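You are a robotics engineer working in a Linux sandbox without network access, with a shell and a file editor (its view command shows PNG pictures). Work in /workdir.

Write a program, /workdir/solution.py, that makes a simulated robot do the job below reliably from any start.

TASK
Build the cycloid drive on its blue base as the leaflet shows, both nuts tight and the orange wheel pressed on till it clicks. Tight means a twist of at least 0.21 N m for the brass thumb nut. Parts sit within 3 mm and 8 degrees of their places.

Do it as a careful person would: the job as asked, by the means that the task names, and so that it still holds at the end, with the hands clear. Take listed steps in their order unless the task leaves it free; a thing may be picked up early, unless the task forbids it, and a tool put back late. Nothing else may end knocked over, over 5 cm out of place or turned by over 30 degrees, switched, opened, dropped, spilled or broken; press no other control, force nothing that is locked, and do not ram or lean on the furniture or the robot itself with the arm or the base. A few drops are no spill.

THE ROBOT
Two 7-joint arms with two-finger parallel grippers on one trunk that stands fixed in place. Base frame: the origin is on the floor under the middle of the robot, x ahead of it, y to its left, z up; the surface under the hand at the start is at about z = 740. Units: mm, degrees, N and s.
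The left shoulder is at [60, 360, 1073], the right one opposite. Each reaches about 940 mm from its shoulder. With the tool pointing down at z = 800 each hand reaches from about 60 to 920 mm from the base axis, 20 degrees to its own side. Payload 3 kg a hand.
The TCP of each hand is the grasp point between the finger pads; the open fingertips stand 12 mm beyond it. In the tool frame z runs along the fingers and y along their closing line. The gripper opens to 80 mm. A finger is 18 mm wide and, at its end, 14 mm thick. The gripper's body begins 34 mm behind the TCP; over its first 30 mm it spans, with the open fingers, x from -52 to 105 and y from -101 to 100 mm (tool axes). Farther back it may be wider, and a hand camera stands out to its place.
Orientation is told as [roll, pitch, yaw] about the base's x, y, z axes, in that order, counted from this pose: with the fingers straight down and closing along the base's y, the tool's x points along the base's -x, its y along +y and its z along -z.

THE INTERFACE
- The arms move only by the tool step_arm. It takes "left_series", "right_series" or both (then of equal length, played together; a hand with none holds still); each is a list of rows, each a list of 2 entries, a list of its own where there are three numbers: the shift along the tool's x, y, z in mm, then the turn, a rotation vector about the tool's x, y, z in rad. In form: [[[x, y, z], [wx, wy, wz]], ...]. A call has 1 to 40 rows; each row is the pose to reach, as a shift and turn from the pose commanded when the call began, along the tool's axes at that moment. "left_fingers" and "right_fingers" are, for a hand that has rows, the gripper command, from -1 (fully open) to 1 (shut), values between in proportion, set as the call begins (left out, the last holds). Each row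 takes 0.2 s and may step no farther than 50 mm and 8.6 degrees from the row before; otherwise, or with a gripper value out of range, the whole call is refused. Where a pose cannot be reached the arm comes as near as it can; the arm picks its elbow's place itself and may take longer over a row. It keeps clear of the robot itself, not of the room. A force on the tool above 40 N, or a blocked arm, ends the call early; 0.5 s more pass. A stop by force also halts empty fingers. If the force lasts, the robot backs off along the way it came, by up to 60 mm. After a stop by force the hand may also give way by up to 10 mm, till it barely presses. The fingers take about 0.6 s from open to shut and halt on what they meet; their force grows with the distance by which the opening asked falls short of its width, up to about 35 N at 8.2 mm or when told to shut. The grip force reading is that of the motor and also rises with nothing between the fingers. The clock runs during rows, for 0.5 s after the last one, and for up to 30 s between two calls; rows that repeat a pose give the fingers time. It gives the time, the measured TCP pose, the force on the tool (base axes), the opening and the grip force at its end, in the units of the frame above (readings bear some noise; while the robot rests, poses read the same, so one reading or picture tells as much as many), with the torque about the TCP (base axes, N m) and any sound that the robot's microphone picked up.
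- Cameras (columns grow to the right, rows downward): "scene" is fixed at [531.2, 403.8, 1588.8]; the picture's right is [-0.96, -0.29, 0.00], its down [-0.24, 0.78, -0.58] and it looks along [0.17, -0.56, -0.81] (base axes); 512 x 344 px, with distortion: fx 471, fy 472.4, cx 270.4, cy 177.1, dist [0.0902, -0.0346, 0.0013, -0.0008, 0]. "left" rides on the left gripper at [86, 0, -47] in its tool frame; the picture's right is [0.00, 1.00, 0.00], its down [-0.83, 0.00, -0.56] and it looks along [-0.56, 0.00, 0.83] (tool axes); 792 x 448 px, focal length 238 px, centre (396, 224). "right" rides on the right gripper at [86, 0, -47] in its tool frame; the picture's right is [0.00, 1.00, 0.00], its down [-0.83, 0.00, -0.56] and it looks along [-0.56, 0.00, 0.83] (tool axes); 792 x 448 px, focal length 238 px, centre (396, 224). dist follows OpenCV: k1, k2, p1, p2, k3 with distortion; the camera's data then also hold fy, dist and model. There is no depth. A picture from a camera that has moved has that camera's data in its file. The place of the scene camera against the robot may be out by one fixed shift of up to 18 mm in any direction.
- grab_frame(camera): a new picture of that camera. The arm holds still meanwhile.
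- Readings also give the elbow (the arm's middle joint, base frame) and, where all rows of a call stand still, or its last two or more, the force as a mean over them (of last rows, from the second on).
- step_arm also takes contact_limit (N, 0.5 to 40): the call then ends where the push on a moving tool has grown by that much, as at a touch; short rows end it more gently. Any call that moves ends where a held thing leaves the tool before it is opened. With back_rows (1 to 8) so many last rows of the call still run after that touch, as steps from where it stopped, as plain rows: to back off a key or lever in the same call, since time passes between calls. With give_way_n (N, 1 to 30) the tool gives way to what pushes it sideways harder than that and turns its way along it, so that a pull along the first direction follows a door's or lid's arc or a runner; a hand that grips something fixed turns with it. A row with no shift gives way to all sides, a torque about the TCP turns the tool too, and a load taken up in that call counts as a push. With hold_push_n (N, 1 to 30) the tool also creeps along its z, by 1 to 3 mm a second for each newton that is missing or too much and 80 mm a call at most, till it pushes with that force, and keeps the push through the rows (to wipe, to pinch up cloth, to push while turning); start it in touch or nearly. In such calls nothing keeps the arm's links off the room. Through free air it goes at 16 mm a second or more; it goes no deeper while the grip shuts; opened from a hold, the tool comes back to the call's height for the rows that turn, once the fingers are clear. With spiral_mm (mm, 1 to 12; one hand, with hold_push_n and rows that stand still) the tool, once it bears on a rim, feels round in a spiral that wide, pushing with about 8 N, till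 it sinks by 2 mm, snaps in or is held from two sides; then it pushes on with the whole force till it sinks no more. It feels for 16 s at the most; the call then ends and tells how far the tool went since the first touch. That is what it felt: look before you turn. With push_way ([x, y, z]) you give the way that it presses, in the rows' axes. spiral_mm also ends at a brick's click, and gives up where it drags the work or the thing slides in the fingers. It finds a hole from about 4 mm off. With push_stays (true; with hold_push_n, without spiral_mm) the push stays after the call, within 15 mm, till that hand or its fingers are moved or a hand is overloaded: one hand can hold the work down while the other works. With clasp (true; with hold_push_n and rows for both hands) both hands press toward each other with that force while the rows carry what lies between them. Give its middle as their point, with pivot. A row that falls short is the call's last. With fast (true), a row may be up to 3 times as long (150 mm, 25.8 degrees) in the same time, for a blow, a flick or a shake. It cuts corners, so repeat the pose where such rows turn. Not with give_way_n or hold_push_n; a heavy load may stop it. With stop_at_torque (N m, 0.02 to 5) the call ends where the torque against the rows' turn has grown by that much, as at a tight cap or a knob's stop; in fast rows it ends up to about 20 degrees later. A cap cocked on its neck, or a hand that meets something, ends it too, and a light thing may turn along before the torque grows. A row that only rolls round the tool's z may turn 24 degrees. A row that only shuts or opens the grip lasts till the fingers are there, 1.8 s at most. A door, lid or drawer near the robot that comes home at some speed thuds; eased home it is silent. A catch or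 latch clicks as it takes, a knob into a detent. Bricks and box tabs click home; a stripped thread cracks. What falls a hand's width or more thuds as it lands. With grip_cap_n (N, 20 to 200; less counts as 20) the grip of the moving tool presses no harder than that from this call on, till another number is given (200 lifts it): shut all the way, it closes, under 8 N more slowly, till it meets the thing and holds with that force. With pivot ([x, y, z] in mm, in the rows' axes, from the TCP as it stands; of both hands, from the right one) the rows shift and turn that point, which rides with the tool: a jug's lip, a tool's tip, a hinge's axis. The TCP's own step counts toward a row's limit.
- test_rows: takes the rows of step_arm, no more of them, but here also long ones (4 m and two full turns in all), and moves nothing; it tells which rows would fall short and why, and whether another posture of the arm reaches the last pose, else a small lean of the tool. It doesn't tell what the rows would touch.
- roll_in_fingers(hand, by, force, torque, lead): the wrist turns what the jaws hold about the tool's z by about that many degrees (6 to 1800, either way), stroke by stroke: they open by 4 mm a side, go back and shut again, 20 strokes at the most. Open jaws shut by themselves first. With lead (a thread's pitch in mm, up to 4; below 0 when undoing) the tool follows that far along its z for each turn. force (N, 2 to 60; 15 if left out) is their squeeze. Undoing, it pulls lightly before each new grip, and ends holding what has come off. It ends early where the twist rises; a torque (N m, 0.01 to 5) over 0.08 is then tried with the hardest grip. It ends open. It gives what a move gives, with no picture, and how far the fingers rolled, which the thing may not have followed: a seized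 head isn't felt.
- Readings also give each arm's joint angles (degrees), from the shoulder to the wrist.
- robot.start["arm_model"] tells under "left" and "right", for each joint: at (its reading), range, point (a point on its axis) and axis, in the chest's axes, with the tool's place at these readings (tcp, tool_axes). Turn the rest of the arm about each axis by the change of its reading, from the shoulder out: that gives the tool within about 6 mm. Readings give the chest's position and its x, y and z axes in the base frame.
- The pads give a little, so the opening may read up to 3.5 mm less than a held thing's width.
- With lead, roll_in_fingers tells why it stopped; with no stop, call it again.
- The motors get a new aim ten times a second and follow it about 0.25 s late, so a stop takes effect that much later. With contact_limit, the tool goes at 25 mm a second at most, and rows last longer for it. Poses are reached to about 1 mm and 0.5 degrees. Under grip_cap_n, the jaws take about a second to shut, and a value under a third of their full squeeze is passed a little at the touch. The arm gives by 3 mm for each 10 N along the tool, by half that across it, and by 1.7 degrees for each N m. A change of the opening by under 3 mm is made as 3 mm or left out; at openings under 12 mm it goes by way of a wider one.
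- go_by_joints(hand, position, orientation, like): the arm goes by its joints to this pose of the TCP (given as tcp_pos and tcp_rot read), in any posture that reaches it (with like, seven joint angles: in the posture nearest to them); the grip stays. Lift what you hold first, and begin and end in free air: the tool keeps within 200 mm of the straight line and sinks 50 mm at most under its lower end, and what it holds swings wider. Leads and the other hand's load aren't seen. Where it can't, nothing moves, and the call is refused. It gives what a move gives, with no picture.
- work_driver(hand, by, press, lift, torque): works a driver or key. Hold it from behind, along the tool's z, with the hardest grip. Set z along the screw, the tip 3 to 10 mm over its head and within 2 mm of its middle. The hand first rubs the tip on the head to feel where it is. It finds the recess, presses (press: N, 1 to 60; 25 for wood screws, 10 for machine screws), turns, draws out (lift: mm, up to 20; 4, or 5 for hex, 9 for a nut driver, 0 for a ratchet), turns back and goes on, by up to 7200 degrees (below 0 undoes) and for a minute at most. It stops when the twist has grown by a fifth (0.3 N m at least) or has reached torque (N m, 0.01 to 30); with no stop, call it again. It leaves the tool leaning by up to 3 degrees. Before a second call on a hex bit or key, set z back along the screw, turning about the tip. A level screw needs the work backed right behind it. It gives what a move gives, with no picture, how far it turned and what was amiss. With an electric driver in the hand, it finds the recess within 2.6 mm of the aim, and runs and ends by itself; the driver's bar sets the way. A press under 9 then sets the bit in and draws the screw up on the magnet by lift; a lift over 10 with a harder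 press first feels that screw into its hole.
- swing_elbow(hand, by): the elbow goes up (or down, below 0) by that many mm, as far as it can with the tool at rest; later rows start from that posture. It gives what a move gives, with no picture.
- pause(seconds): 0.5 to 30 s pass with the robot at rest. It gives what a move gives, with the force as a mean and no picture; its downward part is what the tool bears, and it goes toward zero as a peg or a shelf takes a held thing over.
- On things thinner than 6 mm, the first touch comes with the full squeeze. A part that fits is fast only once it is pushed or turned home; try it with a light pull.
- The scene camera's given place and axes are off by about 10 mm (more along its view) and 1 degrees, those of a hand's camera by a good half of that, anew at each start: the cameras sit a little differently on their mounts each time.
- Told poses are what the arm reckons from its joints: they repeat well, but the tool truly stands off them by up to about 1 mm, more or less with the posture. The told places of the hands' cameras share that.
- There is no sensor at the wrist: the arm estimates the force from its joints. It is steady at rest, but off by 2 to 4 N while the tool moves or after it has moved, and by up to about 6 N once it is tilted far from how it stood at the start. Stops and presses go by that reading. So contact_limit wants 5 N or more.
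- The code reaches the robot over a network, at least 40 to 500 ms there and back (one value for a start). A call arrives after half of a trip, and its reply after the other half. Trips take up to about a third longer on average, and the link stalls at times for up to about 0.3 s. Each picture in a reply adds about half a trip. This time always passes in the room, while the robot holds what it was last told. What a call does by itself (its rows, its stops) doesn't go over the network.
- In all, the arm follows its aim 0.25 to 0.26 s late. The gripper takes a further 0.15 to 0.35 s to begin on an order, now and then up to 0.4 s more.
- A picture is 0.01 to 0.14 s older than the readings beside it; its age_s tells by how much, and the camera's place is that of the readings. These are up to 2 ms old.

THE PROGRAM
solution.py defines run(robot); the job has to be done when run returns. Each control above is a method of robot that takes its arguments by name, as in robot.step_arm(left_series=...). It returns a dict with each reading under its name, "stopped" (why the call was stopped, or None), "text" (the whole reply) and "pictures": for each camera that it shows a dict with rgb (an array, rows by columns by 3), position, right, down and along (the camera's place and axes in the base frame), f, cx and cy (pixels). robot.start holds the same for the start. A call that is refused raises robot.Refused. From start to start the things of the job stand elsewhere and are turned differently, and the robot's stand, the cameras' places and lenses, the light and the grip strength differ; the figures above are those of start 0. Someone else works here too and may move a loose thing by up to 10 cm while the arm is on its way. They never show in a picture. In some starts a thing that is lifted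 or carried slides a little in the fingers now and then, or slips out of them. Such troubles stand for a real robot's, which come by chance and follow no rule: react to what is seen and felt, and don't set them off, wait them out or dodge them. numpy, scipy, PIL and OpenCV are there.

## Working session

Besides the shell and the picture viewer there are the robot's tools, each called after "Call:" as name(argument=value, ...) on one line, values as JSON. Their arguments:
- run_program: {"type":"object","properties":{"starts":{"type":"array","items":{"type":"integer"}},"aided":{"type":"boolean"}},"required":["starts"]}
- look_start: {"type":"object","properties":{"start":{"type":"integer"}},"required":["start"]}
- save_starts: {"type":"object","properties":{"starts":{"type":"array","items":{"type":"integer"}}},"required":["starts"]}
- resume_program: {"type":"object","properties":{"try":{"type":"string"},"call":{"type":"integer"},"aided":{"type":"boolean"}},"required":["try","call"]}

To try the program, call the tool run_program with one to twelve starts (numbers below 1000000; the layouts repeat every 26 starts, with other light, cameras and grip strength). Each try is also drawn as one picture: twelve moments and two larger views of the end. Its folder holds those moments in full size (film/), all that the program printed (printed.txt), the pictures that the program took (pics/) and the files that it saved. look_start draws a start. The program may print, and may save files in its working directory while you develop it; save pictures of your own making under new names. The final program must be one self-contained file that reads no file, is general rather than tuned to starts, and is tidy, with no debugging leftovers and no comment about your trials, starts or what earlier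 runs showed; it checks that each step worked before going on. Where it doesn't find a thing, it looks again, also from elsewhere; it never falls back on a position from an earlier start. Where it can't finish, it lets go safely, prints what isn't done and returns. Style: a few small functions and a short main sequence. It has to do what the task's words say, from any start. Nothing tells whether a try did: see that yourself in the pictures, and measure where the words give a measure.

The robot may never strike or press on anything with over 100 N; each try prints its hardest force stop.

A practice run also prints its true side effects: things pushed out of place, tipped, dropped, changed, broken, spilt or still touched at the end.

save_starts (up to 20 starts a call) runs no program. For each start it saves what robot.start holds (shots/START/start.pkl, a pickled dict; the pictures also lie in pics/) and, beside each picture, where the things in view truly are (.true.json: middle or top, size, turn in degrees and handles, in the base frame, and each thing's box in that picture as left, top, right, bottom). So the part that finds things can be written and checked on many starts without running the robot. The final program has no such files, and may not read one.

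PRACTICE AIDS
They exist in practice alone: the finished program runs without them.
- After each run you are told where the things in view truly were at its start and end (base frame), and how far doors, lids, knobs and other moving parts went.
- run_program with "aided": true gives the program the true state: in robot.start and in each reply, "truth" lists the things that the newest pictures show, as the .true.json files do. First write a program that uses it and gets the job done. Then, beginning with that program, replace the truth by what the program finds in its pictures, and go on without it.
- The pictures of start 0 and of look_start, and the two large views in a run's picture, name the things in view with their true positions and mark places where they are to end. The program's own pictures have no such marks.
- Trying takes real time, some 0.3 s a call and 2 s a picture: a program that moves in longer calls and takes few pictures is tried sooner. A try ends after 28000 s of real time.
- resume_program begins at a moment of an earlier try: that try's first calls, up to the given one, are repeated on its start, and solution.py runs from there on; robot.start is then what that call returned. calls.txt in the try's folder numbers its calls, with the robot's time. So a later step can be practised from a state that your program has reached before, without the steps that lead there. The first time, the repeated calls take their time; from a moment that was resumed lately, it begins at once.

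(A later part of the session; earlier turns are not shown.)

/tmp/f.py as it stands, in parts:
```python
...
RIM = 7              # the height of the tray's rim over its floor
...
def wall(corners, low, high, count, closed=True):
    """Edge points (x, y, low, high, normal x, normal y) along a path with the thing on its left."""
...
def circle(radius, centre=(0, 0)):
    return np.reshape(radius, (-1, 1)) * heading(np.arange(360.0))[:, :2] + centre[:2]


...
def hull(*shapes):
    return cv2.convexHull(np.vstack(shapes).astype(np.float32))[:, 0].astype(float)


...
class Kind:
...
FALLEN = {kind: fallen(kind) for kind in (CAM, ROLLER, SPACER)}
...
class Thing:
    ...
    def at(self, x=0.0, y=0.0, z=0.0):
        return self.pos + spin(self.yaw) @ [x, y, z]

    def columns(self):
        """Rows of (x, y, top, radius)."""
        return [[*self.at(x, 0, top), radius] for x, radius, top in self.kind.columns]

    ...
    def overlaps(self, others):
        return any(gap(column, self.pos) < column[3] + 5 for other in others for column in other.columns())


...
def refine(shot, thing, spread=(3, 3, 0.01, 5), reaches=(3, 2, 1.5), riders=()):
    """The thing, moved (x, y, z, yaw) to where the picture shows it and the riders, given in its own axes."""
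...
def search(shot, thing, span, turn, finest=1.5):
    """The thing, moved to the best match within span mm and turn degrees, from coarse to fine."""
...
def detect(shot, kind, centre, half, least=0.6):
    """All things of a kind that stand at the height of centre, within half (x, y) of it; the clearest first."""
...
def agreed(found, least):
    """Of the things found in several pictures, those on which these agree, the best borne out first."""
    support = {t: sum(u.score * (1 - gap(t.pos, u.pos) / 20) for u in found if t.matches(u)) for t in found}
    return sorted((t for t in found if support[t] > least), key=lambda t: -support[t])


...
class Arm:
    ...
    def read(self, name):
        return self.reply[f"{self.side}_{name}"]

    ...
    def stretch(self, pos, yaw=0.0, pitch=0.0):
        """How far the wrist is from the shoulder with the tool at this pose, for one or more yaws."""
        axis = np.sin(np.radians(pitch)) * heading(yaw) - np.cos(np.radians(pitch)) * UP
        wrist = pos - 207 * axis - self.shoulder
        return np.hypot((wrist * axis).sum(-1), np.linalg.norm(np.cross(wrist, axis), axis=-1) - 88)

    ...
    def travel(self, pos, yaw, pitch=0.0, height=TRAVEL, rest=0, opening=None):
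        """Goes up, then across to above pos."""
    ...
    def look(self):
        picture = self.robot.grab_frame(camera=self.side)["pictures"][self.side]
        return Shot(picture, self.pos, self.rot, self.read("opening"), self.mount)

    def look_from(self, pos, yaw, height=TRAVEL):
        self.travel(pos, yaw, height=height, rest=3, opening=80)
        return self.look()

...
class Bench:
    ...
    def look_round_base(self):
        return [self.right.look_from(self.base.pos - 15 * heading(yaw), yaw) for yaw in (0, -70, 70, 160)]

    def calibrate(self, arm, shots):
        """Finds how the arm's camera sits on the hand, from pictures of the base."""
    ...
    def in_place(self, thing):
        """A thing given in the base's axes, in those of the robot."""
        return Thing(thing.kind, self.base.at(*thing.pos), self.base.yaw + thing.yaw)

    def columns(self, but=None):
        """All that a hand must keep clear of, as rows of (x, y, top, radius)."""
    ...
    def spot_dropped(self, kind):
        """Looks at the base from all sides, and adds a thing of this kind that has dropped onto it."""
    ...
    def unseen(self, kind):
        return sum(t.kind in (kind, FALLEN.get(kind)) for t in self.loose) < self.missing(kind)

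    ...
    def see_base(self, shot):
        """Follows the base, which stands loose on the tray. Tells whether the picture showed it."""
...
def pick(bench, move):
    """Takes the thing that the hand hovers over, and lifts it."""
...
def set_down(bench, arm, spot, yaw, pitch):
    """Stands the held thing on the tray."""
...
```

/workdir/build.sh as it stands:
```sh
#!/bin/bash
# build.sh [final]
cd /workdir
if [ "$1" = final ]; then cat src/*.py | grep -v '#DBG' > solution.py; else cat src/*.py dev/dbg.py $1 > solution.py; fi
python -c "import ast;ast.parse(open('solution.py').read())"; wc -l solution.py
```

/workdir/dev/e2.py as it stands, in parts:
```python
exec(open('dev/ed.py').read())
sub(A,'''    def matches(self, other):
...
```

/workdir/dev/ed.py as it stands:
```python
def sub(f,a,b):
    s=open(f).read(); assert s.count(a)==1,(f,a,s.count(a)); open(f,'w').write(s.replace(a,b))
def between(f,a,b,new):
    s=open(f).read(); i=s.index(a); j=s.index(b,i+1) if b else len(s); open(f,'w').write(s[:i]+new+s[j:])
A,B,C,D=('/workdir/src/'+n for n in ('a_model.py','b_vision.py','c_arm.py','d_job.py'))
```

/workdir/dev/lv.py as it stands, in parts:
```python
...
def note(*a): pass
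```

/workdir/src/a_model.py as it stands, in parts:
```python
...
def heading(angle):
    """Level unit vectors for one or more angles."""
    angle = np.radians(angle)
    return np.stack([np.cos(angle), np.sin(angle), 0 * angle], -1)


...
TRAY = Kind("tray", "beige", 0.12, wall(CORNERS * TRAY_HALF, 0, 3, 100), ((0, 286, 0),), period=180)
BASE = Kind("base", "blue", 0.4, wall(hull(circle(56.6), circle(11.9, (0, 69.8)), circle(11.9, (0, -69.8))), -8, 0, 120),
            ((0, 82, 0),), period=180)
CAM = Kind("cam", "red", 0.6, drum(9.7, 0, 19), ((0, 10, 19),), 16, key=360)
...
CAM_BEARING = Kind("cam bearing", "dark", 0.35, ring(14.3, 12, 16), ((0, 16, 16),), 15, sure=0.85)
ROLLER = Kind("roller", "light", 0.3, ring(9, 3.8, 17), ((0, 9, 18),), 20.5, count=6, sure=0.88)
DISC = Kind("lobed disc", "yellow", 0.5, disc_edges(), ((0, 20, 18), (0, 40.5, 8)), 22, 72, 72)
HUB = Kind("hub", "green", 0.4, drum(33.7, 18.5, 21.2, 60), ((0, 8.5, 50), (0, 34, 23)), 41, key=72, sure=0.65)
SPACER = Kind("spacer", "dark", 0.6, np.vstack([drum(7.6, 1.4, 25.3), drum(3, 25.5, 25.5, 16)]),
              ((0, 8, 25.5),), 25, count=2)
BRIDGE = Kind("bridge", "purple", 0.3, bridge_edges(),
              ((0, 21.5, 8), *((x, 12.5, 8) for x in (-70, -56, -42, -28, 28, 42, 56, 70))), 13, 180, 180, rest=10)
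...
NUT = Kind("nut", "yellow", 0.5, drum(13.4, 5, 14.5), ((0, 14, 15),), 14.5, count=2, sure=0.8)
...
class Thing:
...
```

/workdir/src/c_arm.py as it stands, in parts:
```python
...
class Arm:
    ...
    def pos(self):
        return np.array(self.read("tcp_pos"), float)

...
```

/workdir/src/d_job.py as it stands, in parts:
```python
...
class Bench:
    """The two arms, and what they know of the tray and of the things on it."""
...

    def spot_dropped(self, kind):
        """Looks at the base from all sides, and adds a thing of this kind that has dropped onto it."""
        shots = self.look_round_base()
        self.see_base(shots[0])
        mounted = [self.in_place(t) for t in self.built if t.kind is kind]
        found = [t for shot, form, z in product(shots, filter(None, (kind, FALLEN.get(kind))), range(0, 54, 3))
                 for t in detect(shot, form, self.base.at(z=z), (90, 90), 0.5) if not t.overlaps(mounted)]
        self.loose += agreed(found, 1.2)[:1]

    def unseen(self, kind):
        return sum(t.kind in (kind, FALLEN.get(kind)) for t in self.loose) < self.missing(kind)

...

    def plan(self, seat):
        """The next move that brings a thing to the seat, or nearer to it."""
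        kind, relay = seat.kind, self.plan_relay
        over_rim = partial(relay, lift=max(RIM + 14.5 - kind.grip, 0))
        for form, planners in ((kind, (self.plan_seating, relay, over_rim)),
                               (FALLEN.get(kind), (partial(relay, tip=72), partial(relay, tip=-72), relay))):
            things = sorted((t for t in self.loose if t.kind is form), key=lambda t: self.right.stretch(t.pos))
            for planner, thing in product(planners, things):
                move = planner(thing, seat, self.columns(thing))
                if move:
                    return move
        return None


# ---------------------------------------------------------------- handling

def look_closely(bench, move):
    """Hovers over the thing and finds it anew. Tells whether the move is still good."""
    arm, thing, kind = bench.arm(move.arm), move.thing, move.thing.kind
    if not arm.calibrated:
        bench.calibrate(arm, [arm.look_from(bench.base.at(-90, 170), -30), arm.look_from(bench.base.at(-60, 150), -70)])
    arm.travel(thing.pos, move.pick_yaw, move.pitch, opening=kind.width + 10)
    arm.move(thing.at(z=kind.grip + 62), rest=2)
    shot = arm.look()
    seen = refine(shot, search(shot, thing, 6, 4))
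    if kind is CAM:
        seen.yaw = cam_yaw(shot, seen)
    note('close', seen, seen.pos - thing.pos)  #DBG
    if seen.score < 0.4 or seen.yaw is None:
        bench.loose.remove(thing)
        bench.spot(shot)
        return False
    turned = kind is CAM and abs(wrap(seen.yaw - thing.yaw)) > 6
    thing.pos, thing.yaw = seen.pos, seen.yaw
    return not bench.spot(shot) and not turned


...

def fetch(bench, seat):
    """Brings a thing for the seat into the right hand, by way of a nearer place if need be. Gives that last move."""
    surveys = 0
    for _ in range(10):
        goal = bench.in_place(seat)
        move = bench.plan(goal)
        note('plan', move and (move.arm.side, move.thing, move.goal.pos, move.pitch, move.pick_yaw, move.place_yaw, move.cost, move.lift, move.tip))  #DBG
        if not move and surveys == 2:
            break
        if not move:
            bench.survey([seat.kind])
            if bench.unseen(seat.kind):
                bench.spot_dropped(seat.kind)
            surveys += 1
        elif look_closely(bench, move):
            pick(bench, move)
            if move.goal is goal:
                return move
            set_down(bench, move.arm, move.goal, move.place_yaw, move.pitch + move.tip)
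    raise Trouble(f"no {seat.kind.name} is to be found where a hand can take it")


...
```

```bash
cd /workdir; for s in 80 88; do echo == $s; grep -E "^#" runs/025_start$s/log.txt | grep -v "^# new" | cut -c1-200 | sed -n 7,30p; done; for s in 79 82 81; do echo == $s; grep -E "^#" runs/025_start$s/log.txt | grep -v "^# new" | awk '/DROP (spacer travel|wheel)/{p=1} p' | cut -c1-170 | head -28; done
```

```text
== 80
# base <base [ 790.39 -175.68  795.94] -0.1 s0.91> [-0.3  -0.55 -0.46]
# DROP cam descent [ 0.36 -0.55 47.31]
# LIES [([2.0, -1.0, 28.0], 17)]
# base <base [ 791.13 -175.5   796.38] -0.1 s0.92> [0.74 0.18 0.11]
# seated <cam [ 797.62 -176.2   796.35] -0.1 s0.12> [ 3.04 -0.69  0.06] 0.00
# base <base [ 790.84 -175.15  796.09] 0.0 s0.75> [-0.29  0.35 -0.2 ]
# seated <cam [ 801.06 -175.03  796.35] 0.0 s0.30> [6.77 0.11 0.12] 0.00
# base <base [ 790.66 -174.88  796.41] 0.4 s0.88> [-0.18  0.27  0.18]
# seated <cam [ 795.31 -171.76  796.35] 0.4 s0.15> [1.2  3.1  0.06] 0.00
# base <base [ 790.22 -175.04  796.5 ] 0.2 s0.86> [-0.43 -0.16  0.21]
# seated <cam [ 795.4  -179.35  796.44] 0.2 s0.21> [ 1.72 -4.33  0.09] 0.00
# MOUNT cam [3.45 0.   0.  ]
# plan None
# base <base [ 791.13 -175.11  796.15] 0.0 s0.77> [ 0.91 -0.08 -0.2 ]
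# agreed <cam [ 796.58 -176.01  814.29] 0.0 s0.80> 2.49 <cam [ 796.83 -175.88  814.29] 0.0 s0.75> 2.48 <cam [ 796.25 -175.66  814.29] 0.0 s0.97> 2.48
# plan right <cam [ 796.58 -176.01  814.29] 0.0 s0.80> [ 794.58 -175.11  796.29] 0 -0.02 0.00 3.20 0 0
# close <cam [ 795.77 -175.79  814.29] None s0.98> [-0.81  0.22  0.  ]
# plan None
# base <base [ 791.31 -175.14  795.87] 0.2 s0.77> [ 0.18 -0.02 -0.43]
# agreed <cam [ 796.68 -175.57  814.16] 0.0 s0.75> 3.17 <cam [ 796.73 -175.87  814.16] 0.0 s0.85> 3.17 <cam [ 796.94 -175.64  814.16] 0.0 s0.68> 3.16
# plan right <cam [ 796.68 -175.57  814.16] 0.0 s0.75> [ 794.76 -175.12  796.16] 0 -0.23 0.00 3.21 0 0
# close <cam [ 795.9  -175.68  814.16] None s0.98> [-0.78 -0.1   0.  ]
# plan None
== 88
# base <base [ 790.52 -125.63  796.54] -0.2 s0.91> [ 0.23 -0.5   0.07]
# DROP cam descent [ 0.17 -0.05 52.41]
# LIES [([2.0, 0.0, 28.0], 18)]
# base <base [ 790.18 -125.46  796.05] -0.2 s0.90> [-0.35  0.17 -0.43]
# seated <cam [ 797.6  -126.28  796.42] -0.2 s0.15> [ 3.97 -0.8   0.07] 0.00
# base <base [ 790.74 -125.54  796.33] -0.3 s0.81> [ 0.56 -0.08 -0.03]
# seated <cam [ 800.37 -124.62  796.47] -0.3 s0.16> [6.18 0.94 0.12] 0.00
# base <base [ 790.28 -125.2   796.63] 0.0 s0.90> [-0.46  0.34  0.29]
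# seated <cam [ 794.77 -122.1   796.5 ] 0.0 s0.19> [1.04 3.1  0.06] 0.00
# base <base [ 790.23 -125.29  796.73] -0.1 s0.87> [-0.05 -0.09  0.29]
# seated <cam [ 794.7  -128.42  796.58] -0.1 s0.21> [ 1.03 -3.13  0.06] 0.00
# MOUNT cam [3.45 0.   0.  ]
# plan None
# base <base [ 790.58 -125.38  796.41] -0.4 s0.87> [ 0.36 -0.1  -0.12]
# agreed <cam [ 796.05 -124.75  814.49] 0.0 s0.93> 2.93 <cam [ 796.52 -125.02  814.49] 0.0 s0.62> 2.91 <cam [ 795.26 -124.58  814.49] 0.0 s0.75> 2.87
# plan right <cam [ 796.05 -124.75  814.49] 0.0 s0.93> [ 794.03 -125.41  796.49] 0 0.40 0.00 3.20 0 0
# close <cam [ 795.8  -124.56  814.49] None s0.88> [-0.25  0.19  0.  ]
# plan None
# base <base [ 790.58 -124.98  796.36] -0.4 s0.89> [-0.    0.41 -0.13]
# agreed <cam [ 796.76 -124.81  814.45] 0.0 s0.65> 2.80 <cam [ 796.67 -124.9   814.45] 0.0 s0.60> 2.80 <cam [ 797.1  -124.31  814.45] 0.0 s0.72> 2.78
# plan right <cam [ 796.76 -124.81  814.45] 0.0 s0.65> [ 794.03 -125.    796.45] 0 0.45 0.00 3.20 0 0
# close <cam [ 795.78 -124.71  814.45] None s0.85> [-0.98  0.09  0.  ]
# plan None
== 79
# DROP spacer travel [-8.02 17.24 79.49]
# LIES [([-64.0, 143.0, -42.0], 90)]
# base <base [790.39 -74.52 795.63] 0.3 s0.40> [ 0.15  0.85 -0.22]
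# seated <spacer [789.96  -4.5  794.83] 0.3 s0.18> [-0.04  0.02 -0.95] 0.00
# base <base [789.88 -74.46 795.89] 0.1 s0.80> [-0.51  0.05  0.11]
# seated <spacer [789.75  -4.24 795.36] 0.1 s0.13> [-0.01  0.22 -0.45] 0.00
# base <base [790.24 -75.08 795.73] 0.2 s0.83> [ 0.36 -0.62 -0.08]
# seated <spacer [789.84  -5.05 794.85] 0.2 s0.20> [-0.11  0.03 -0.94] 0.00
# base <base [789.97 -74.27 795.73] 0.2 s0.62> [-0.26  0.81 -0.06]
# seated <spacer [789.71  -4.26 795.48] 0.2 s0.07> [-0.    0.01 -0.29] 0.00
# MOUNT spacer [ 0. 70.  0.]
# plan None
# agreed <fallen spacer [725.73 137.59 745.83] -1.2 s0.81> 3.40 <fallen spacer [725.81 137.66 745.83] -0.9 s0.94> 3.40 <fallen spacer [725.6  137.55 745.83] 0.9 s0.90> 3.
# faint <fallen spacer [725.73 137.59 745.83] -1.2 s0.81>
# agreed <spacer [734.76 165.06 745.84] 0.0 s0.75> 2.67 <spacer [734.23 164.67 745.83] 0.0 s1.00> 2.66 <spacer [735.41 164.62 745.84] 0.0 s1.00> 2.66
# plan left <spacer [734.23 164.67 745.83] 0.0 s1.00> [641.56 146.7  745.83] 0 44.00 20.00 2.16 0 0
# close <spacer [734.7  164.64 745.84] 0.0 s0.99> [ 0.48 -0.03  0.  ]
# plan right <spacer [641.56 146.7  745.83] -23.7 s0.00> [789.71  -4.27 795.77] 8 16.00 -4.00 16.44 0 0
# close <spacer [640.67 146.41 745.84] -23.7 s1.00> [-0.89 -0.29  0.  ]
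# hold <spacer [789.78  -4.8  875.35] -43.7 s0.91> [-0.18 -0.25  0.31] 0.00
# base <base [790.1  -74.48 795.73] 0.0 s0.79> [ 0.13 -0.22 -0.04]
# insert 0 -0.62 [-0.68  0.12 -0.62]
# base <base [790.14 -74.24 795.82] 0.2 s0.75> [0.04 0.24 0.06]
# seated <spacer [789.77  -4.41 796.01] 0.2 s0.68> [-0.17 -0.17  0.24] 0.00
# MOUNT spacer [  0. -70.   0.]
# plan None
# agreed <fallen spacer [725.97 137.96 745.83] -1.0 s0.99> 3.63 <fallen spacer [726.   137.35 745.83] -1.2 s0.96> 3.62 <fallen spacer [726.14 137.4  745.83] 1.3 s0.83> 3.
# faint <fallen spacer [725.97 137.96 745.83] -1.0 s0.99>
== 82
# DROP spacer travel [-2.03 10.75 80.45]
# LIES [([-2.0, 11.0, 13.0], 0)]
# base <base [ 789.19 -175.02  795.51] 0.4 s0.58> [ 0.09 -0.5  -0.33]
# seated <spacer [ 789.85 -244.97  795.56] 0.4 s0.33> [ 0.14  0.05 -0.18] 0.00
# base <base [ 788.17 -175.91  796.08] 0.7 s0.79> [-1.02 -0.89  0.34]
# seated <spacer [ 789.06 -245.77  795.87] 0.7 s0.12> [0.   0.14 0.03] 0.00
# base <base [ 789.11 -176.59  795.95] 0.8 s0.66> [ 0.94 -0.68  0.11]
# seated <spacer [ 790.06 -246.58  796.08] 0.8 s0.09> [0.   0.01 0.2 ] 0.00
# base <base [ 788.8  -174.43  795.88] 0.5 s0.79> [-0.31  2.16  0.  ]
# seated <spacer [ 789.39 -244.45  795.43] 0.5 s0.32> [-0.02 -0.02 -0.44] 0.00
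# MOUNT spacer [  0. -70.   0.]
# plan None
# agreed <fallen spacer [ 651.15 -223.05  745.79] -89.4 s0.71> 0.71
# base <base [ 788.42 -175.35  796.09] 0.5 s0.76> [-0.37 -0.91  0.21]
# agreed <spacer [ 787.01 -234.1   795.94] 0.0 s0.89> 3.07 <spacer [ 787.28 -233.48  795.94] 0.0 s0.73> 3.06 <spacer [ 787.45 -235.08  795.94] 0.0 s0.65> 3.03
# plan right <spacer [ 787.01 -234.1   795.94] 0.0 s0.89> [ 789.08 -245.34  795.94] 16 88.00 88.00 35.31 0 0
# close <spacer [ 785.48 -225.58  795.94] 0.0 s0.32> [-1.53  8.51  0.  ]
# plan None
# agreed <fallen spacer [ 651.84 -230.21  745.79] -85.2 s0.74> 0.74
# base <base [ 788.61 -175.24  795.93] 0.6 s0.75> [ 0.19  0.1  -0.01]
# agreed <spacer [ 787.41 -233.56  795.94] 0.0 s0.73> 3.07 <spacer [ 787.05 -233.87  795.94] 0.0 s0.89> 3.07 <spacer [ 788.52 -233.92  795.94] 0.0 s0.94> 3.04
# plan right <spacer [ 787.41 -233.56  795.94] 0.0 s0.73> [ 789.32 -245.24  795.94] 16 88.00 88.00 35.31 0 0
# close <spacer [ 785.93 -225.36  795.94] 0.0 s0.35> [-1.47  8.19 -0.  ]
# plan None
== 81
# DROP wheel travel [-12.92 -18.27  51.3 ]
# LIES []
# MOUNT wheel [ 0.  0. 41.]
# plan None
# plan right <wheel [ 672.59 -289.81  745.63] 0.0 s0.94> [ 789.54 -173.33  837.73] 0 0.00 0.00 0.00 0 0
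# close <wheel [ 672.23 -289.83  745.63] 0.0 s0.93> [-0.36 -0.02 -0.  ]
# hold <wheel [ 789.33 -173.6   888.82] -0.0 s0.88> [-0.3  -0.1   0.09] 0.00
# base <base [ 789.57 -173.6   795.83] -1.1 s0.60> [ 0.03 -0.27  0.1 ]
# insert 0 9.87 [0.97 3.3  9.87]
# insert 0 9.57 [-1.73  0.8   9.57]
# MOUNT wheel [ 0.  0. 41.]
# plan right <wheel [ 672.23 -289.83  745.63] 0.3 s0.00> [ 789.57 -173.6   837.76] 0 0.00 0.00 0.00 0 0
# close <wheel [ 671.13 -288.32  745.63] 0.3 s0.94> [-1.1   1.51 -0.  ]
# hold <wheel [ 789.25 -173.89  888.44] 0.3 s0.89> [-0.29  0.01  0.21] 0.00
# base <base [ 789.69 -173.32  795.85] -1.2 s0.58> [0.12 0.28 0.09]
# insert 0 9.54 [0.54 3.02 9.54]
# insert 0 9.64 [1.64 4.42 9.64]
# MOUNT wheel [ 0.  0. 41.]
# plan right <wheel [ 671.13 -288.32  745.63] 0.5 s0.00> [ 789.69 -173.32  837.79] 0 0.00 0.00 0.00 0 0
# close <wheel [ 671.31 -287.98  745.63] 0.5 s0.92> [ 0.17  0.34 -0.  ]
# hold <wheel [ 788.76 -173.49  887.62] 0.5 s0.90> [-0.25 -0.09 -0.01] 0.00
# base <base [ 789.19 -173.63  795.57] -1.2 s0.58> [-0.5  -0.31 -0.22]
# insert 0 10.01 [ 4.02  1.13 10.01]
# insert 0 9.71 [ 3.32 -1.07  9.71]
# MOUNT wheel [ 0.  0. 41.]
# plan right <wheel [ 671.31 -287.98  745.63] 0.4 s0.00> [ 789.19 -173.63  837.72] 0 0.00 0.00 0.00 0 0
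# close <wheel [ 670.04 -290.29  745.63] 0.4 s0.92> [-1.27 -2.31 -0.  ]
# hold <wheel [ 788.58 -173.79  888.33] 0.4 s0.91> [-0.15  0.01  0.11] 0.00
```

```bash
cd /workdir; grep -h "^# close <cam \[.*None" runs/02[24]*/log.txt | wc -l; cat > dev/e3.py <<'EOF'
exec(open('dev/ed.py').read())
between(D,'    def spot_dropped(','    def unseen(','''    def find_dropped(self, kind):
        """A thing of this kind that lies anywhere on the base and doesn't belong there, or None."""
        shots = self.look_round_base()
        self.see_base(shots[0])
        mounted = [self.in_place(t) for t in self.built if t.kind is kind]
        found = [t for shot, form, z in product(shots, filter(None, (kind, FALLEN.get(kind))), range(0, 54, 3))
                 for t in detect(shot, form, self.base.at(z=z), (90, 90), 0.5) if not t.overlaps(mounted)]
        return next(iter(agreed(found, 1.2)), None)

''')
between(D,'    def plan(self, seat):','# ---------------------------------------------------------------- handling','''    def relays(self, form):
        """The planners for moving a thing about on the tray, the best liked first."""
        if form in FALLEN.values():
            return [partial(self.plan_relay, **way) for way in ({"tip": 72}, {"tip": -72}, {"lift": 2})]
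        return [self.plan_relay, partial(self.plan_relay, lift=max(RIM + 14.5 - form.grip, 0))]

    def plan(self, seat):
        """The next move that brings a thing to the seat, or nearer to it."""
        for form in filter(None, (seat.kind, FALLEN.get(seat.kind))):
            planners = [self.plan_seating] * (form is seat.kind) + self.relays(form)
            things = sorted((t for t in self.loose if t.kind is form), key=lambda t: self.right.stretch(t.pos))
            for planner, thing in product(planners, things):
                move = planner(thing, seat, self.columns(thing))
                if move:
                    return move
        return None


''')
between(D,'def look_closely(','    shot = arm.look()\n    seen = refine(shot, search(shot, thing, 6, 4))','''def hover(bench, move):
    """Brings the open fingers over the thing."""
    arm, thing = bench.arm(move.arm), move.thing
    if not arm.calibrated:
        views = (bench.base.at(-90, 170), -30), (bench.base.at(-60, 150), -70)
        bench.calibrate(arm, [arm.look_from(*view) for view in views])
    arm.travel(thing.pos, move.pick_yaw, move.pitch, opening=thing.kind.width + 10)
    arm.move(thing.at(z=thing.kind.grip + 62), rest=2)


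def look_closely(bench, move):
    """Hovers over the thing and finds it anew. Tells whether the move is still good."""
    arm, thing, kind = move.arm, move.thing, move.thing.kind
    hover(bench, move)
''')
sub(D,'''def fetch(bench, seat):''','''def clear_base(bench, seat):
    """Moves a thing that has dropped onto the base to the tray, where it comes to lie level."""
    thing = bench.find_dropped(seat.kind)
    if not thing:
        return
    bench.loose.append(thing)
    move = next(filter(None, (planner(thing, seat, bench.columns(thing)) for planner in bench.relays(thing.kind))), None)
    note('clear', move and (move.arm.side, move.thing, move.goal.pos, move.pitch, move.pick_yaw, move.place_yaw, move.cost, move.lift, move.tip))  #DBG
    if move:
        hover(bench, move)
        pick(bench, move)
        set_down(bench, move.arm, move.goal, move.place_yaw, move.pitch + move.tip)


def fetch(bench, seat):''')
sub(D,'''                bench.spot_dropped(seat.kind)
''','''                clear_base(bench, goal)
''')
sub(A,'''BASE = Kind("base", "blue", 0.4, wall(hull(circle(56.6), circle(11.9, (0, 69.8)), circle(11.9, (0, -69.8))), -8, 0, 120),
            ((0, 82, 0),), period=180)''','''PLATE = hull(circle(56.6), circle(11.9, (0, 69.8)), circle(11.9, (0, -69.8)))
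BASE = Kind("base", "blue", 0.4, wall(PLATE, -8, 0, 120), ((0, 82, 0),), period=180)''')
EOF
python dev/e3.py; sed -n 1,25p dev/t42.py; grep "^# kit" runs/025_start{79,82,85,80}/log.txt
```

```text
3
exec(open('/workdir/dev/lv.py').read())
K=FALLEN[ROLLER]; e=K.edges.copy(); end=abs(e[:,4])>.5; e[end,2]=e[end,3]; e[end,0]*=8.3/9; K2=replace(K,edges=e); K3=replace(K2,contrast=.2); K4=replace(K,contrast=.2)
for run,p,yaw in (('023_start0',(719,-28),9),('023_start8',(798,-133),-18),('020_start0',(802,20),-73),('020_start8',(780,-73),-59),('020_start8',(786,-101),35),('020_start11',(795,-35),89)):
    S=load(run); V=[S[i] for i in range(len(S)-7,len(S))]; print(run)
    for k in (K,K4,K2,K3):
        out=[]
        for v in V:
            d=[x for x in detect(v,k,np.array([*p,746.]),(30,30),.5) if gap(x.pos,p)<4]
            out.append(f'{d[0].score:.2f}/{wrap(d[0].yaw-yaw,180):3.0f}' if d else '   -    ')
        print('  ',' '.join(out))
runs/025_start79/log.txt:# kit <base [790.03 -74.82 795.83] 0.1 s0.89> <tray [735.53 -75.89 745.83] 0.2 s0.84>
runs/025_start82/log.txt:# kit <base [ 789.98 -175.5   795.78] -0.0 s0.86> <tray [ 735.27 -175.22  745.79] 0.1 s0.78>
runs/025_start85/log.txt:# kit <base [789.77 -74.7  795.66] 0.1 s0.88> <tray [735.8  -75.1  745.67] -0.1 s0.83>
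runs/025_start80/log.txt:# kit <base [ 790.69 -175.12  796.4 ] 0.1 s0.85> <tray [ 736.13 -176.4   746.4 ] 0.2 s0.79>
```

```bash
cd /workdir; cat > dev/t45.py <<'EOF'
import types,time
def note(*a): pass
exec(''.join(open(f'/workdir/src/{n}').read() for n in ('a_model.py','b_vision.py','c_arm.py','d_job.py')))
st={f'{s}_{k}':v for s in('left','right') for k,v in(('tcp_pos',[500,0,1000]),('tcp_rot',[0,0,0]))}
def mk(y0,stage):
    b=Bench(types.SimpleNamespace(start=st)); b.base=Thing(BASE,np.array([790.,y0,796])); b.tray=Thing(TRAY,np.array([735.5,y0,746]))
    T=lambda k,p:Thing(k,np.array(p,float))
    full=[T(CAM,(3.45,0,0)),T(CAM_BEARING,(3.45,0,0))]+[T(ROLLER,46*heading(a)) for a in (0,60,-60,120,-120,180)]+[T(DISC,(3.45,0,0)),T(HUB,(0,0,2)),T(SPACER,(0,70,0))]
    b.built=full[:stage]; b.rests=Thing(BRIDGE,np.array([640.,y0,748]),90); b.loose=[Thing(BRIDGE,np.array([640.,y0,756]),90),T(NUT,(630,y0+175,746)),T(NUT,(670,y0+125,746))]
    return b
for y0,stage,t,kind,place in ((-75,11,Thing(FALLEN[SPACER],np.array([726,138,746.]),-1),SPACER,(0,-70,0)),(-175,11,Thing(SPACER,np.array([788,-234,796.])),SPACER,(0,-70,0)),(-175,0,Thing(CAM,np.array([796.6,-176,814.3])),CAM,(3.45,0,0)),(-75,4,Thing(FALLEN[ROLLER],np.array([784.4,-115.4,796]),66),ROLLER,(23,-40,0))):
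    b=mk(y0,stage); b.loose.append(t); seat=Thing(kind,b.base.at(*place))
    for p in b.relays(t.kind):
        t0=time.time(); m=p(t,seat,b.columns(t)); print(t.kind.name,getattr(p,'keywords',''),m and (m.arm.side,m.pitch,m.pick_yaw,m.place_yaw,m.goal.pos.round(),round(m.cost,1)),round(time.time()-t0,1))
EOF
python dev/t45.py
```

```text
fallen spacer {'tip': 72} None 0.1
fallen spacer {'tip': -72} None 0.1
fallen spacer {'lift': 2} ('left', 0, np.float64(0.0), np.float64(0.0), array([674., 100., 746.]), np.float64(9.4)) 0.2
spacer  ('right', -16, np.float64(-88.0), np.float64(-84.0), array([ 818., -288.,  746.]), np.float64(27.4)) 0.7
spacer {'lift': 0} ('right', -16, np.float64(-88.0), np.float64(-84.0), array([ 818., -288.,  746.]), np.float64(27.4)) 0.7
cam  ('right', 0, np.float64(152.0), np.float64(152.0), array([756., -62., 746.]), np.float64(9.1)) 0.7
cam {'lift': 5.5} ('right', 0, np.float64(152.0), np.float64(152.0), array([756., -62., 746.]), np.float64(9.1)) 0.6
fallen roller {'tip': 72} None 0.0
fallen roller {'tip': -72} None 0.1
fallen roller {'lift': 2} ('right', -36, np.float64(144.0), np.float64(-56.0), array([ 756., -187.,  746.]), np.float64(78.5)) 0.3
```

```bash
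cd /workdir; ./build.sh dev/x5.py
```

```text
1233 solution.py
```

Call:
run_program(starts=[79,80,82,85,88,90], aided=true)

```text
start 79: the program ran to its end; ended at 569 s after 354 calls; force stops 0; side effects: none; picture: runs/026_start79/film.png
truly, at the start (base frame, mm): ring roller middle [845.0, 165.0, 755.0], turned -90.0 degrees; ring roller middle [845.0, 113.0, 755.0], turned -90.0 degrees; ring roller middle [845.0, 61.0, 755.0], turned -90.0 degrees; ring roller middle [793.0, 165.0, 755.0], turned -90.0 degrees; ring roller middle [793.0, 113.0, 755.0], turned -90.0 degrees; ring roller middle [793.0, 61.0, 755.0], turned -90.0 degrees; bridge spacer middle [735.0, 165.0, 759.0], turned -90.0 degrees; bridge spacer middle [735.0, 113.0, 759.0], turned -90.0 degrees; eccentric cam middle [735.0, 61.0, 755.0], turned -90.0 degrees; cam bearing middle [635.0, 160.0, 754.0], turned 180.0 degrees; lobed disc middle [841.0, -237.0, 755.0], turned -30.0 degrees; output hub middle [717.0, -275.0, 771.0], turned -90.0 degrees; bearing bridge middle [640.0, -75.0, 760.0], turned -90.0 degrees; top bearing middle [694.0, -187.0, 751.0], turned 109.0 degrees; brass thumb nut middle [630.0, 100.0, 753.0], turned 180.0 degrees; brass thumb nut middle [670.0, 50.0, 753.0], turned 180.0 degrees
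truly, at the end (base frame, mm): ring roller middle [744.0, -75.0, 805.0], turned 94.0 degrees; ring roller middle [767.0, -115.0, 805.0], turned 105.0 degrees; ring roller middle [813.0, -115.0, 805.0], turned -35.0 degrees; ring roller middle [767.0, -35.0, 805.0], turned -89.0 degrees; ring roller middle [813.0, -35.0, 805.0], turned -42.0 degrees; ring roller middle [837.0, -75.0, 805.0], turned 50.0 degrees; bridge spacer middle [791.0, -145.0, 809.0], turned -122.0 degrees; bridge spacer middle [791.0, -5.0, 809.0], turned -54.0 degrees; lobed disc middle [796.0, -74.0, 805.0], turned 124.0 degrees; output hub middle [791.0, -75.0, 823.0], turned -92.0 degrees; bearing bridge middle [764.0, -76.0, 831.0], turned -91.0 degrees; top bearing middle [694.0, -187.0, 751.0], turned 109.0 degrees; brass thumb nut middle [630.0, 100.0, 753.0], turned -180.0 degrees; brass thumb nut middle [670.0, 50.0, 753.0], turned -180.0 degrees; output wheel middle [633.0, -306.0, 753.0], turned -34.0 degrees; yellow wiping cloth middle [638.0, -477.0, 758.0], its own corners [[713.0, -424.0, 745.0], [578.0, -419.0, 745.0], [574.0, -532.0, 745.0], [696.0, -535.0, 745.0]], 30% lying open
Trying again: forced.
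Stopped: no bridge is to be found where a hand can take it. Not done: bridge, wheel, top bearing, nut.

start 80: the program ran to its end; ended at 622 s after 341 calls; force stops 0; side effects: none; picture: runs/026_start80/film.png
truly, at the start (base frame, mm): ring roller middle [845.0, 65.0, 755.0], turned -90.0 degrees; ring roller middle [845.0, 13.0, 755.0], turned -90.0 degrees; ring roller middle [845.0, -39.0, 755.0], turned -90.0 degrees; ring roller middle [793.0, 65.0, 755.0], turned -90.0 degrees; ring roller middle [793.0, 13.0, 755.0], turned -90.0 degrees; ring roller middle [793.0, -39.0, 755.0], turned -90.0 degrees; bridge spacer middle [735.0, 65.0, 759.0], turned -90.0 degrees; bridge spacer middle [735.0, 13.0, 759.0], turned -90.0 degrees; eccentric cam middle [735.0, -39.0, 755.0], turned -90.0 degrees; cam bearing middle [635.0, 60.0, 754.0], turned 180.0 degrees; lobed disc middle [830.0, -338.0, 755.0], turned -167.0 degrees; output hub middle [717.0, -375.0, 771.0], turned -90.0 degrees; bearing bridge middle [640.0, -175.0, 760.0], turned -90.0 degrees; top bearing middle [664.0, -289.0, 751.0], turned -155.0 degrees; brass thumb nut middle [630.0, 0.0, 753.0], turned 180.0 degrees; brass thumb nut middle [670.0, -50.0, 753.0], turned 180.0 degrees
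truly, at the end (base frame, mm): ring roller middle [744.0, -175.0, 805.0], turned -65.0 degrees; ring roller middle [767.0, -215.0, 805.0], turned -33.0 degrees; ring roller middle [767.0, -135.0, 805.0], turned 119.0 degrees; ring roller middle [814.0, -215.0, 805.0], turned 44.0 degrees; ring roller middle [814.0, -135.0, 805.0], turned 6.0 degrees; ring roller middle [837.0, -175.0, 805.0], turned -137.0 degrees; bridge spacer middle [791.0, -245.0, 809.0], turned -87.0 degrees; bridge spacer middle [790.0, -105.0, 809.0], turned -46.0 degrees; lobed disc middle [796.0, -174.0, 805.0], turned 126.0 degrees; output hub middle [791.0, -175.0, 823.0], turned -91.0 degrees; bearing bridge middle [739.0, -175.0, 809.0], turned -95.0 degrees; top bearing middle [664.0, -289.0, 751.0], turned -155.0 degrees; brass thumb nut middle [630.0, 0.0, 753.0], turned -180.0 degrees; brass thumb nut middle [670.0, -50.0, 753.0], turned -180.0 degrees; output wheel middle [629.0, -432.0, 753.0], turned 116.0 degrees; yellow wiping cloth middle [638.0, -577.0, 758.0], its own corners [[713.0, -524.0, 745.0], [578.0, -519.0, 745.0], [574.0, -632.0, 745.0], [696.0, -635.0, 745.0]], 30% lying open
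Trying again: the fingers did not shut on the roller.
Trying again: forced.
Stopped: no bridge is to be found where a hand can take it. Not done: bridge, wheel, top bearing, nut.

start 82: the program ran to its end; ended at 1275 s after 747 calls; force stops 1, the hardest at 40 N; side effects: none; picture: runs/026_start82/film.png
truly, at the start (base frame, mm): ring roller middle [845.0, 65.0, 755.0], turned -90.0 degrees; ring roller middle [845.0, 13.0, 755.0], turned -90.0 degrees; ring roller middle [845.0, -39.0, 755.0], turned -90.0 degrees; ring roller middle [793.0, 65.0, 755.0], turned -90.0 degrees; ring roller middle [793.0, 13.0, 755.0], turned -90.0 degrees; ring roller middle [793.0, -39.0, 755.0], turned -90.0 degrees; bridge spacer middle [735.0, 65.0, 759.0], turned -90.0 degrees; bridge spacer middle [735.0, 13.0, 759.0], turned -90.0 degrees; eccentric cam middle [735.0, -39.0, 755.0], turned -90.0 degrees; cam bearing middle [635.0, 60.0, 754.0], turned 180.0 degrees; lobed disc middle [835.0, -324.0, 755.0], turned 11.0 degrees; output hub middle [805.0, -424.0, 771.0], turned -23.0 degrees; bearing bridge middle [640.0, -175.0, 760.0], turned -90.0 degrees; top bearing middle [717.0, -290.0, 751.0], turned -98.0 degrees; brass thumb nut middle [630.0, 0.0, 753.0], turned 180.0 degrees; brass thumb nut middle [670.0, -50.0, 753.0], turned 180.0 degrees
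truly, at the end (base frame, mm): ring roller middle [744.0, -179.0, 805.0], turned -61.0 degrees; ring roller middle [766.0, -220.0, 805.0], turned -37.0 degrees; ring roller middle [769.0, -140.0, 805.0], turned 109.0 degrees; ring roller middle [815.0, -142.0, 805.0], turned 3.0 degrees; bridge spacer middle [788.0, -250.0, 809.0], turned -88.0 degrees; bridge spacer middle [793.0, -111.0, 809.0], turned -43.0 degrees; lobed disc middle [792.0, -180.0, 805.0], turned -92.0 degrees; output hub middle [790.0, -181.0, 823.0], turned 52.0 degrees; bearing bridge middle [791.0, -181.0, 825.0], turned -92.0 degrees; top bearing middle [791.0, -181.0, 829.0], turned -107.0 degrees; brass thumb nut middle [787.0, -251.0, 837.0], turned -90.0 degrees; brass thumb nut middle [793.0, -111.0, 837.0], turned -98.0 degrees; output wheel middle [790.0, -181.0, 844.0], turned -155.0 degrees; yellow wiping cloth middle [637.0, -577.0, 758.0], its own corners [[712.0, -525.0, 745.0], [578.0, -519.0, 745.0], [574.0, -632.0, 745.0], [696.0, -636.0, 745.0]], 30% lying open; blue t-shirt middle [722.0, 279.0, 756.0], its own corners (two of the hem, then the upper outer ends) [[564.0, 375.0, 763.0], [870.0, 415.0, 765.0], [878.0, 243.0, 768.0], [564.0, 232.0, 781.0]], the middle of its top edge [717.0, 147.0, 766.0], 45% lying open; shirt basket middle [720.0, 280.0, 765.0], turned -90.0 degrees
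Trying again: forced.
Trying again: forced.
Trying again: forced.
Trying again: forced.
Trying again: forced.
Trying again: forced.
Trying again: the hub left the fingers.
Trying again: forced.
Trying again: forced.
The nut bore a twist of 0.41 N m.
The nut bore a twist of 0.52 N m.
Trying again: forced.
The drive is built.

start 85: the program ran to its end; ended at 495 s after 283 calls; force stops 0; side effects: none; picture: runs/026_start85/film.png
truly, at the start (base frame, mm): ring roller middle [845.0, 165.0, 755.0], turned -90.0 degrees; ring roller middle [845.0, 113.0, 755.0], turned -90.0 degrees; ring roller middle [845.0, 61.0, 755.0], turned -90.0 degrees; ring roller middle [793.0, 165.0, 755.0], turned -90.0 degrees; ring roller middle [793.0, 113.0, 755.0], turned -90.0 degrees; ring roller middle [793.0, 61.0, 755.0], turned -90.0 degrees; bridge spacer middle [735.0, 165.0, 759.0], turned -90.0 degrees; bridge spacer middle [735.0, 113.0, 759.0], turned -90.0 degrees; eccentric cam middle [735.0, 61.0, 755.0], turned -90.0 degrees; cam bearing middle [635.0, 160.0, 754.0], turned 180.0 degrees; lobed disc middle [818.0, -276.0, 755.0], turned -75.0 degrees; output hub middle [717.0, -275.0, 771.0], turned -90.0 degrees; bearing bridge middle [640.0, -75.0, 760.0], turned -90.0 degrees; top bearing middle [729.0, -192.0, 751.0], turned 75.0 degrees; brass thumb nut middle [630.0, 100.0, 753.0], turned 180.0 degrees; brass thumb nut middle [670.0, 50.0, 753.0], turned 180.0 degrees
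truly, at the end (base frame, mm): ring roller middle [744.0, -75.0, 805.0], turned 96.0 degrees; ring roller middle [767.0, -115.0, 805.0], turned 94.0 degrees; ring roller middle [767.0, -35.0, 805.0], turned -89.0 degrees; ring roller middle [813.0, -35.0, 805.0], turned -43.0 degrees; ring roller middle [836.0, -75.0, 805.0], turned 45.0 degrees; bridge spacer middle [735.0, 165.0, 759.0], turned -90.0 degrees; bridge spacer middle [735.0, 113.0, 759.0], turned -90.0 degrees; eccentric cam middle [794.0, -75.0, 805.0], turned -90.0 degrees; cam bearing middle [794.0, -74.0, 804.0], turned 111.0 degrees; lobed disc middle [817.0, -120.0, 809.0], turned -82.0 degrees; output hub middle [717.0, -275.0, 771.0], turned -90.0 degrees; bearing bridge middle [640.0, -75.0, 760.0], turned -90.0 degrees; top bearing middle [729.0, -192.0, 751.0], turned 75.0 degrees; brass thumb nut middle [630.0, 100.0, 753.0], turned -180.0 degrees; brass thumb nut middle [670.0, 50.0, 753.0], turned -180.0 degrees; output wheel middle [637.0, -272.0, 753.0], turned 116.0 degrees
Trying again: forced.
Trying again: forced.
Trying again: forced.
Stopped: no lobed disc is to be found where a hand can take it. Not done: bridge, lobed disc, hub, wheel, top bearing, nut, spacer.

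start 88: the program ran to its end; ended at 805 s after 436 calls; force stops 0; side effects: none; picture: runs/026_start88/film.png
truly, at the start (base frame, mm): ring roller middle [845.0, 115.0, 755.0], turned -90.0 degrees; ring roller middle [845.0, 63.0, 755.0], turned -90.0 degrees; ring roller middle [845.0, 11.0, 755.0], turned -90.0 degrees; ring roller middle [793.0, 115.0, 755.0], turned -90.0 degrees; ring roller middle [793.0, 63.0, 755.0], turned -90.0 degrees; ring roller middle [793.0, 11.0, 755.0], turned -90.0 degrees; bridge spacer middle [735.0, 115.0, 759.0], turned -90.0 degrees; bridge spacer middle [735.0, 63.0, 759.0], turned -90.0 degrees; eccentric cam middle [735.0, 11.0, 755.0], turned -90.0 degrees; cam bearing middle [635.0, 110.0, 754.0], turned 180.0 degrees; lobed disc middle [818.0, -326.0, 755.0], turned -75.0 degrees; output hub middle [717.0, -325.0, 771.0], turned -90.0 degrees; bearing bridge middle [640.0, -125.0, 760.0], turned -90.0 degrees; top bearing middle [698.0, -229.0, 751.0], turned -39.0 degrees; brass thumb nut middle [630.0, 50.0, 753.0], turned 180.0 degrees; brass thumb nut middle [670.0, 0.0, 753.0], turned 180.0 degrees
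truly, at the end (base frame, mm): ring roller middle [744.0, -125.0, 805.0], turned 17.0 degrees; ring roller middle [767.0, -165.0, 805.0], turned 175.0 degrees; ring roller middle [767.0, -85.0, 805.0], turned -92.0 degrees; ring roller middle [813.0, -85.0, 805.0], turned -39.0 degrees; ring roller middle [837.0, -125.0, 805.0], turned -161.0 degrees; bridge spacer middle [735.0, 115.0, 759.0], turned -90.0 degrees; bridge spacer middle [735.0, 63.0, 759.0], turned -90.0 degrees; eccentric cam middle [794.0, -125.0, 805.0], turned -89.0 degrees; cam bearing middle [794.0, -125.0, 804.0], turned 115.0 degrees; lobed disc middle [792.0, -125.0, 805.0], turned -95.0 degrees; output hub middle [714.0, -197.0, 770.0], turned -18.0 degrees; bearing bridge middle [640.0, -125.0, 760.0], turned -90.0 degrees; top bearing middle [698.0, -229.0, 751.0], turned -39.0 degrees; brass thumb nut middle [630.0, 50.0, 753.0], turned 180.0 degrees; brass thumb nut middle [670.0, 0.0, 753.0], turned 180.0 degrees; output wheel middle [630.0, -345.0, 753.0], turned -90.0 degrees
Trying again: forced.
Trying again: forced.
Trying again: forced.
Trying again: forced.
Trying again: forced.
Trying again: forced.
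Stopped: no hub is to be found where a hand can take it. Not done: bridge, hub, wheel, top bearing, nut, spacer.

start 90: the program ran to its end; ended at 727 s after 350 calls; force stops 0; side effects: none; picture: runs/026_start90/film.png
truly, at the start (base frame, mm): ring roller middle [845.0, 65.0, 755.0], turned -90.0 degrees; ring roller middle [845.0, 13.0, 755.0], turned -90.0 degrees; ring roller middle [845.0, -39.0, 755.0], turned -90.0 degrees; ring roller middle [793.0, 65.0, 755.0], turned -90.0 degrees; ring roller middle [793.0, 13.0, 755.0], turned -90.0 degrees; ring roller middle [793.0, -39.0, 755.0], turned -90.0 degrees; bridge spacer middle [735.0, 65.0, 759.0], turned -90.0 degrees; bridge spacer middle [735.0, 13.0, 759.0], turned -90.0 degrees; eccentric cam middle [735.0, -39.0, 755.0], turned -90.0 degrees; cam bearing middle [635.0, 60.0, 754.0], turned 180.0 degrees; lobed disc middle [843.0, -361.0, 755.0], turned -122.0 degrees; output hub middle [709.0, -331.0, 771.0], turned -96.0 degrees; bearing bridge middle [640.0, -175.0, 760.0], turned -90.0 degrees; top bearing middle [699.0, -213.0, 751.0], turned -33.0 degrees; brass thumb nut middle [630.0, 0.0, 753.0], turned 180.0 degrees; brass thumb nut middle [670.0, -50.0, 753.0], turned 180.0 degrees
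truly, at the end (base frame, mm): ring roller middle [767.0, -217.0, 805.0], turned -56.0 degrees; ring roller middle [766.0, -138.0, 805.0], turned -6.0 degrees; ring roller middle [813.0, -216.0, 805.0], turned -178.0 degrees; ring roller middle [789.0, -138.0, 805.0], turned -85.0 degrees; ring roller middle [812.0, -137.0, 805.0], turned 11.0 degrees; ring roller middle [836.0, -176.0, 805.0], turned -131.0 degrees; bridge spacer middle [735.0, 65.0, 759.0], turned -90.0 degrees; bridge spacer middle [735.0, 13.0, 759.0], turned -90.0 degrees; eccentric cam middle [793.0, -177.0, 805.0], turned -89.0 degrees; cam bearing middle [793.0, -177.0, 804.0], turned -115.0 degrees; lobed disc middle [844.0, -361.0, 755.0], turned -122.0 degrees; output hub middle [709.0, -331.0, 771.0], turned -96.0 degrees; bearing bridge middle [640.0, -175.0, 760.0], turned -90.0 degrees; top bearing middle [699.0, -213.0, 751.0], turned -33.0 degrees; brass thumb nut middle [630.0, 0.0, 753.0], turned 180.0 degrees; brass thumb nut middle [670.0, -50.0, 753.0], turned 180.0 degrees
Trying again: forced.
Trying again: forced.
Trying again: forced.
Trying again: forced.
Stopped: no roller is to be found where a hand can take it. Not done: bridge, lobed disc, hub, wheel, top bearing, nut, roller, spacer.
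```

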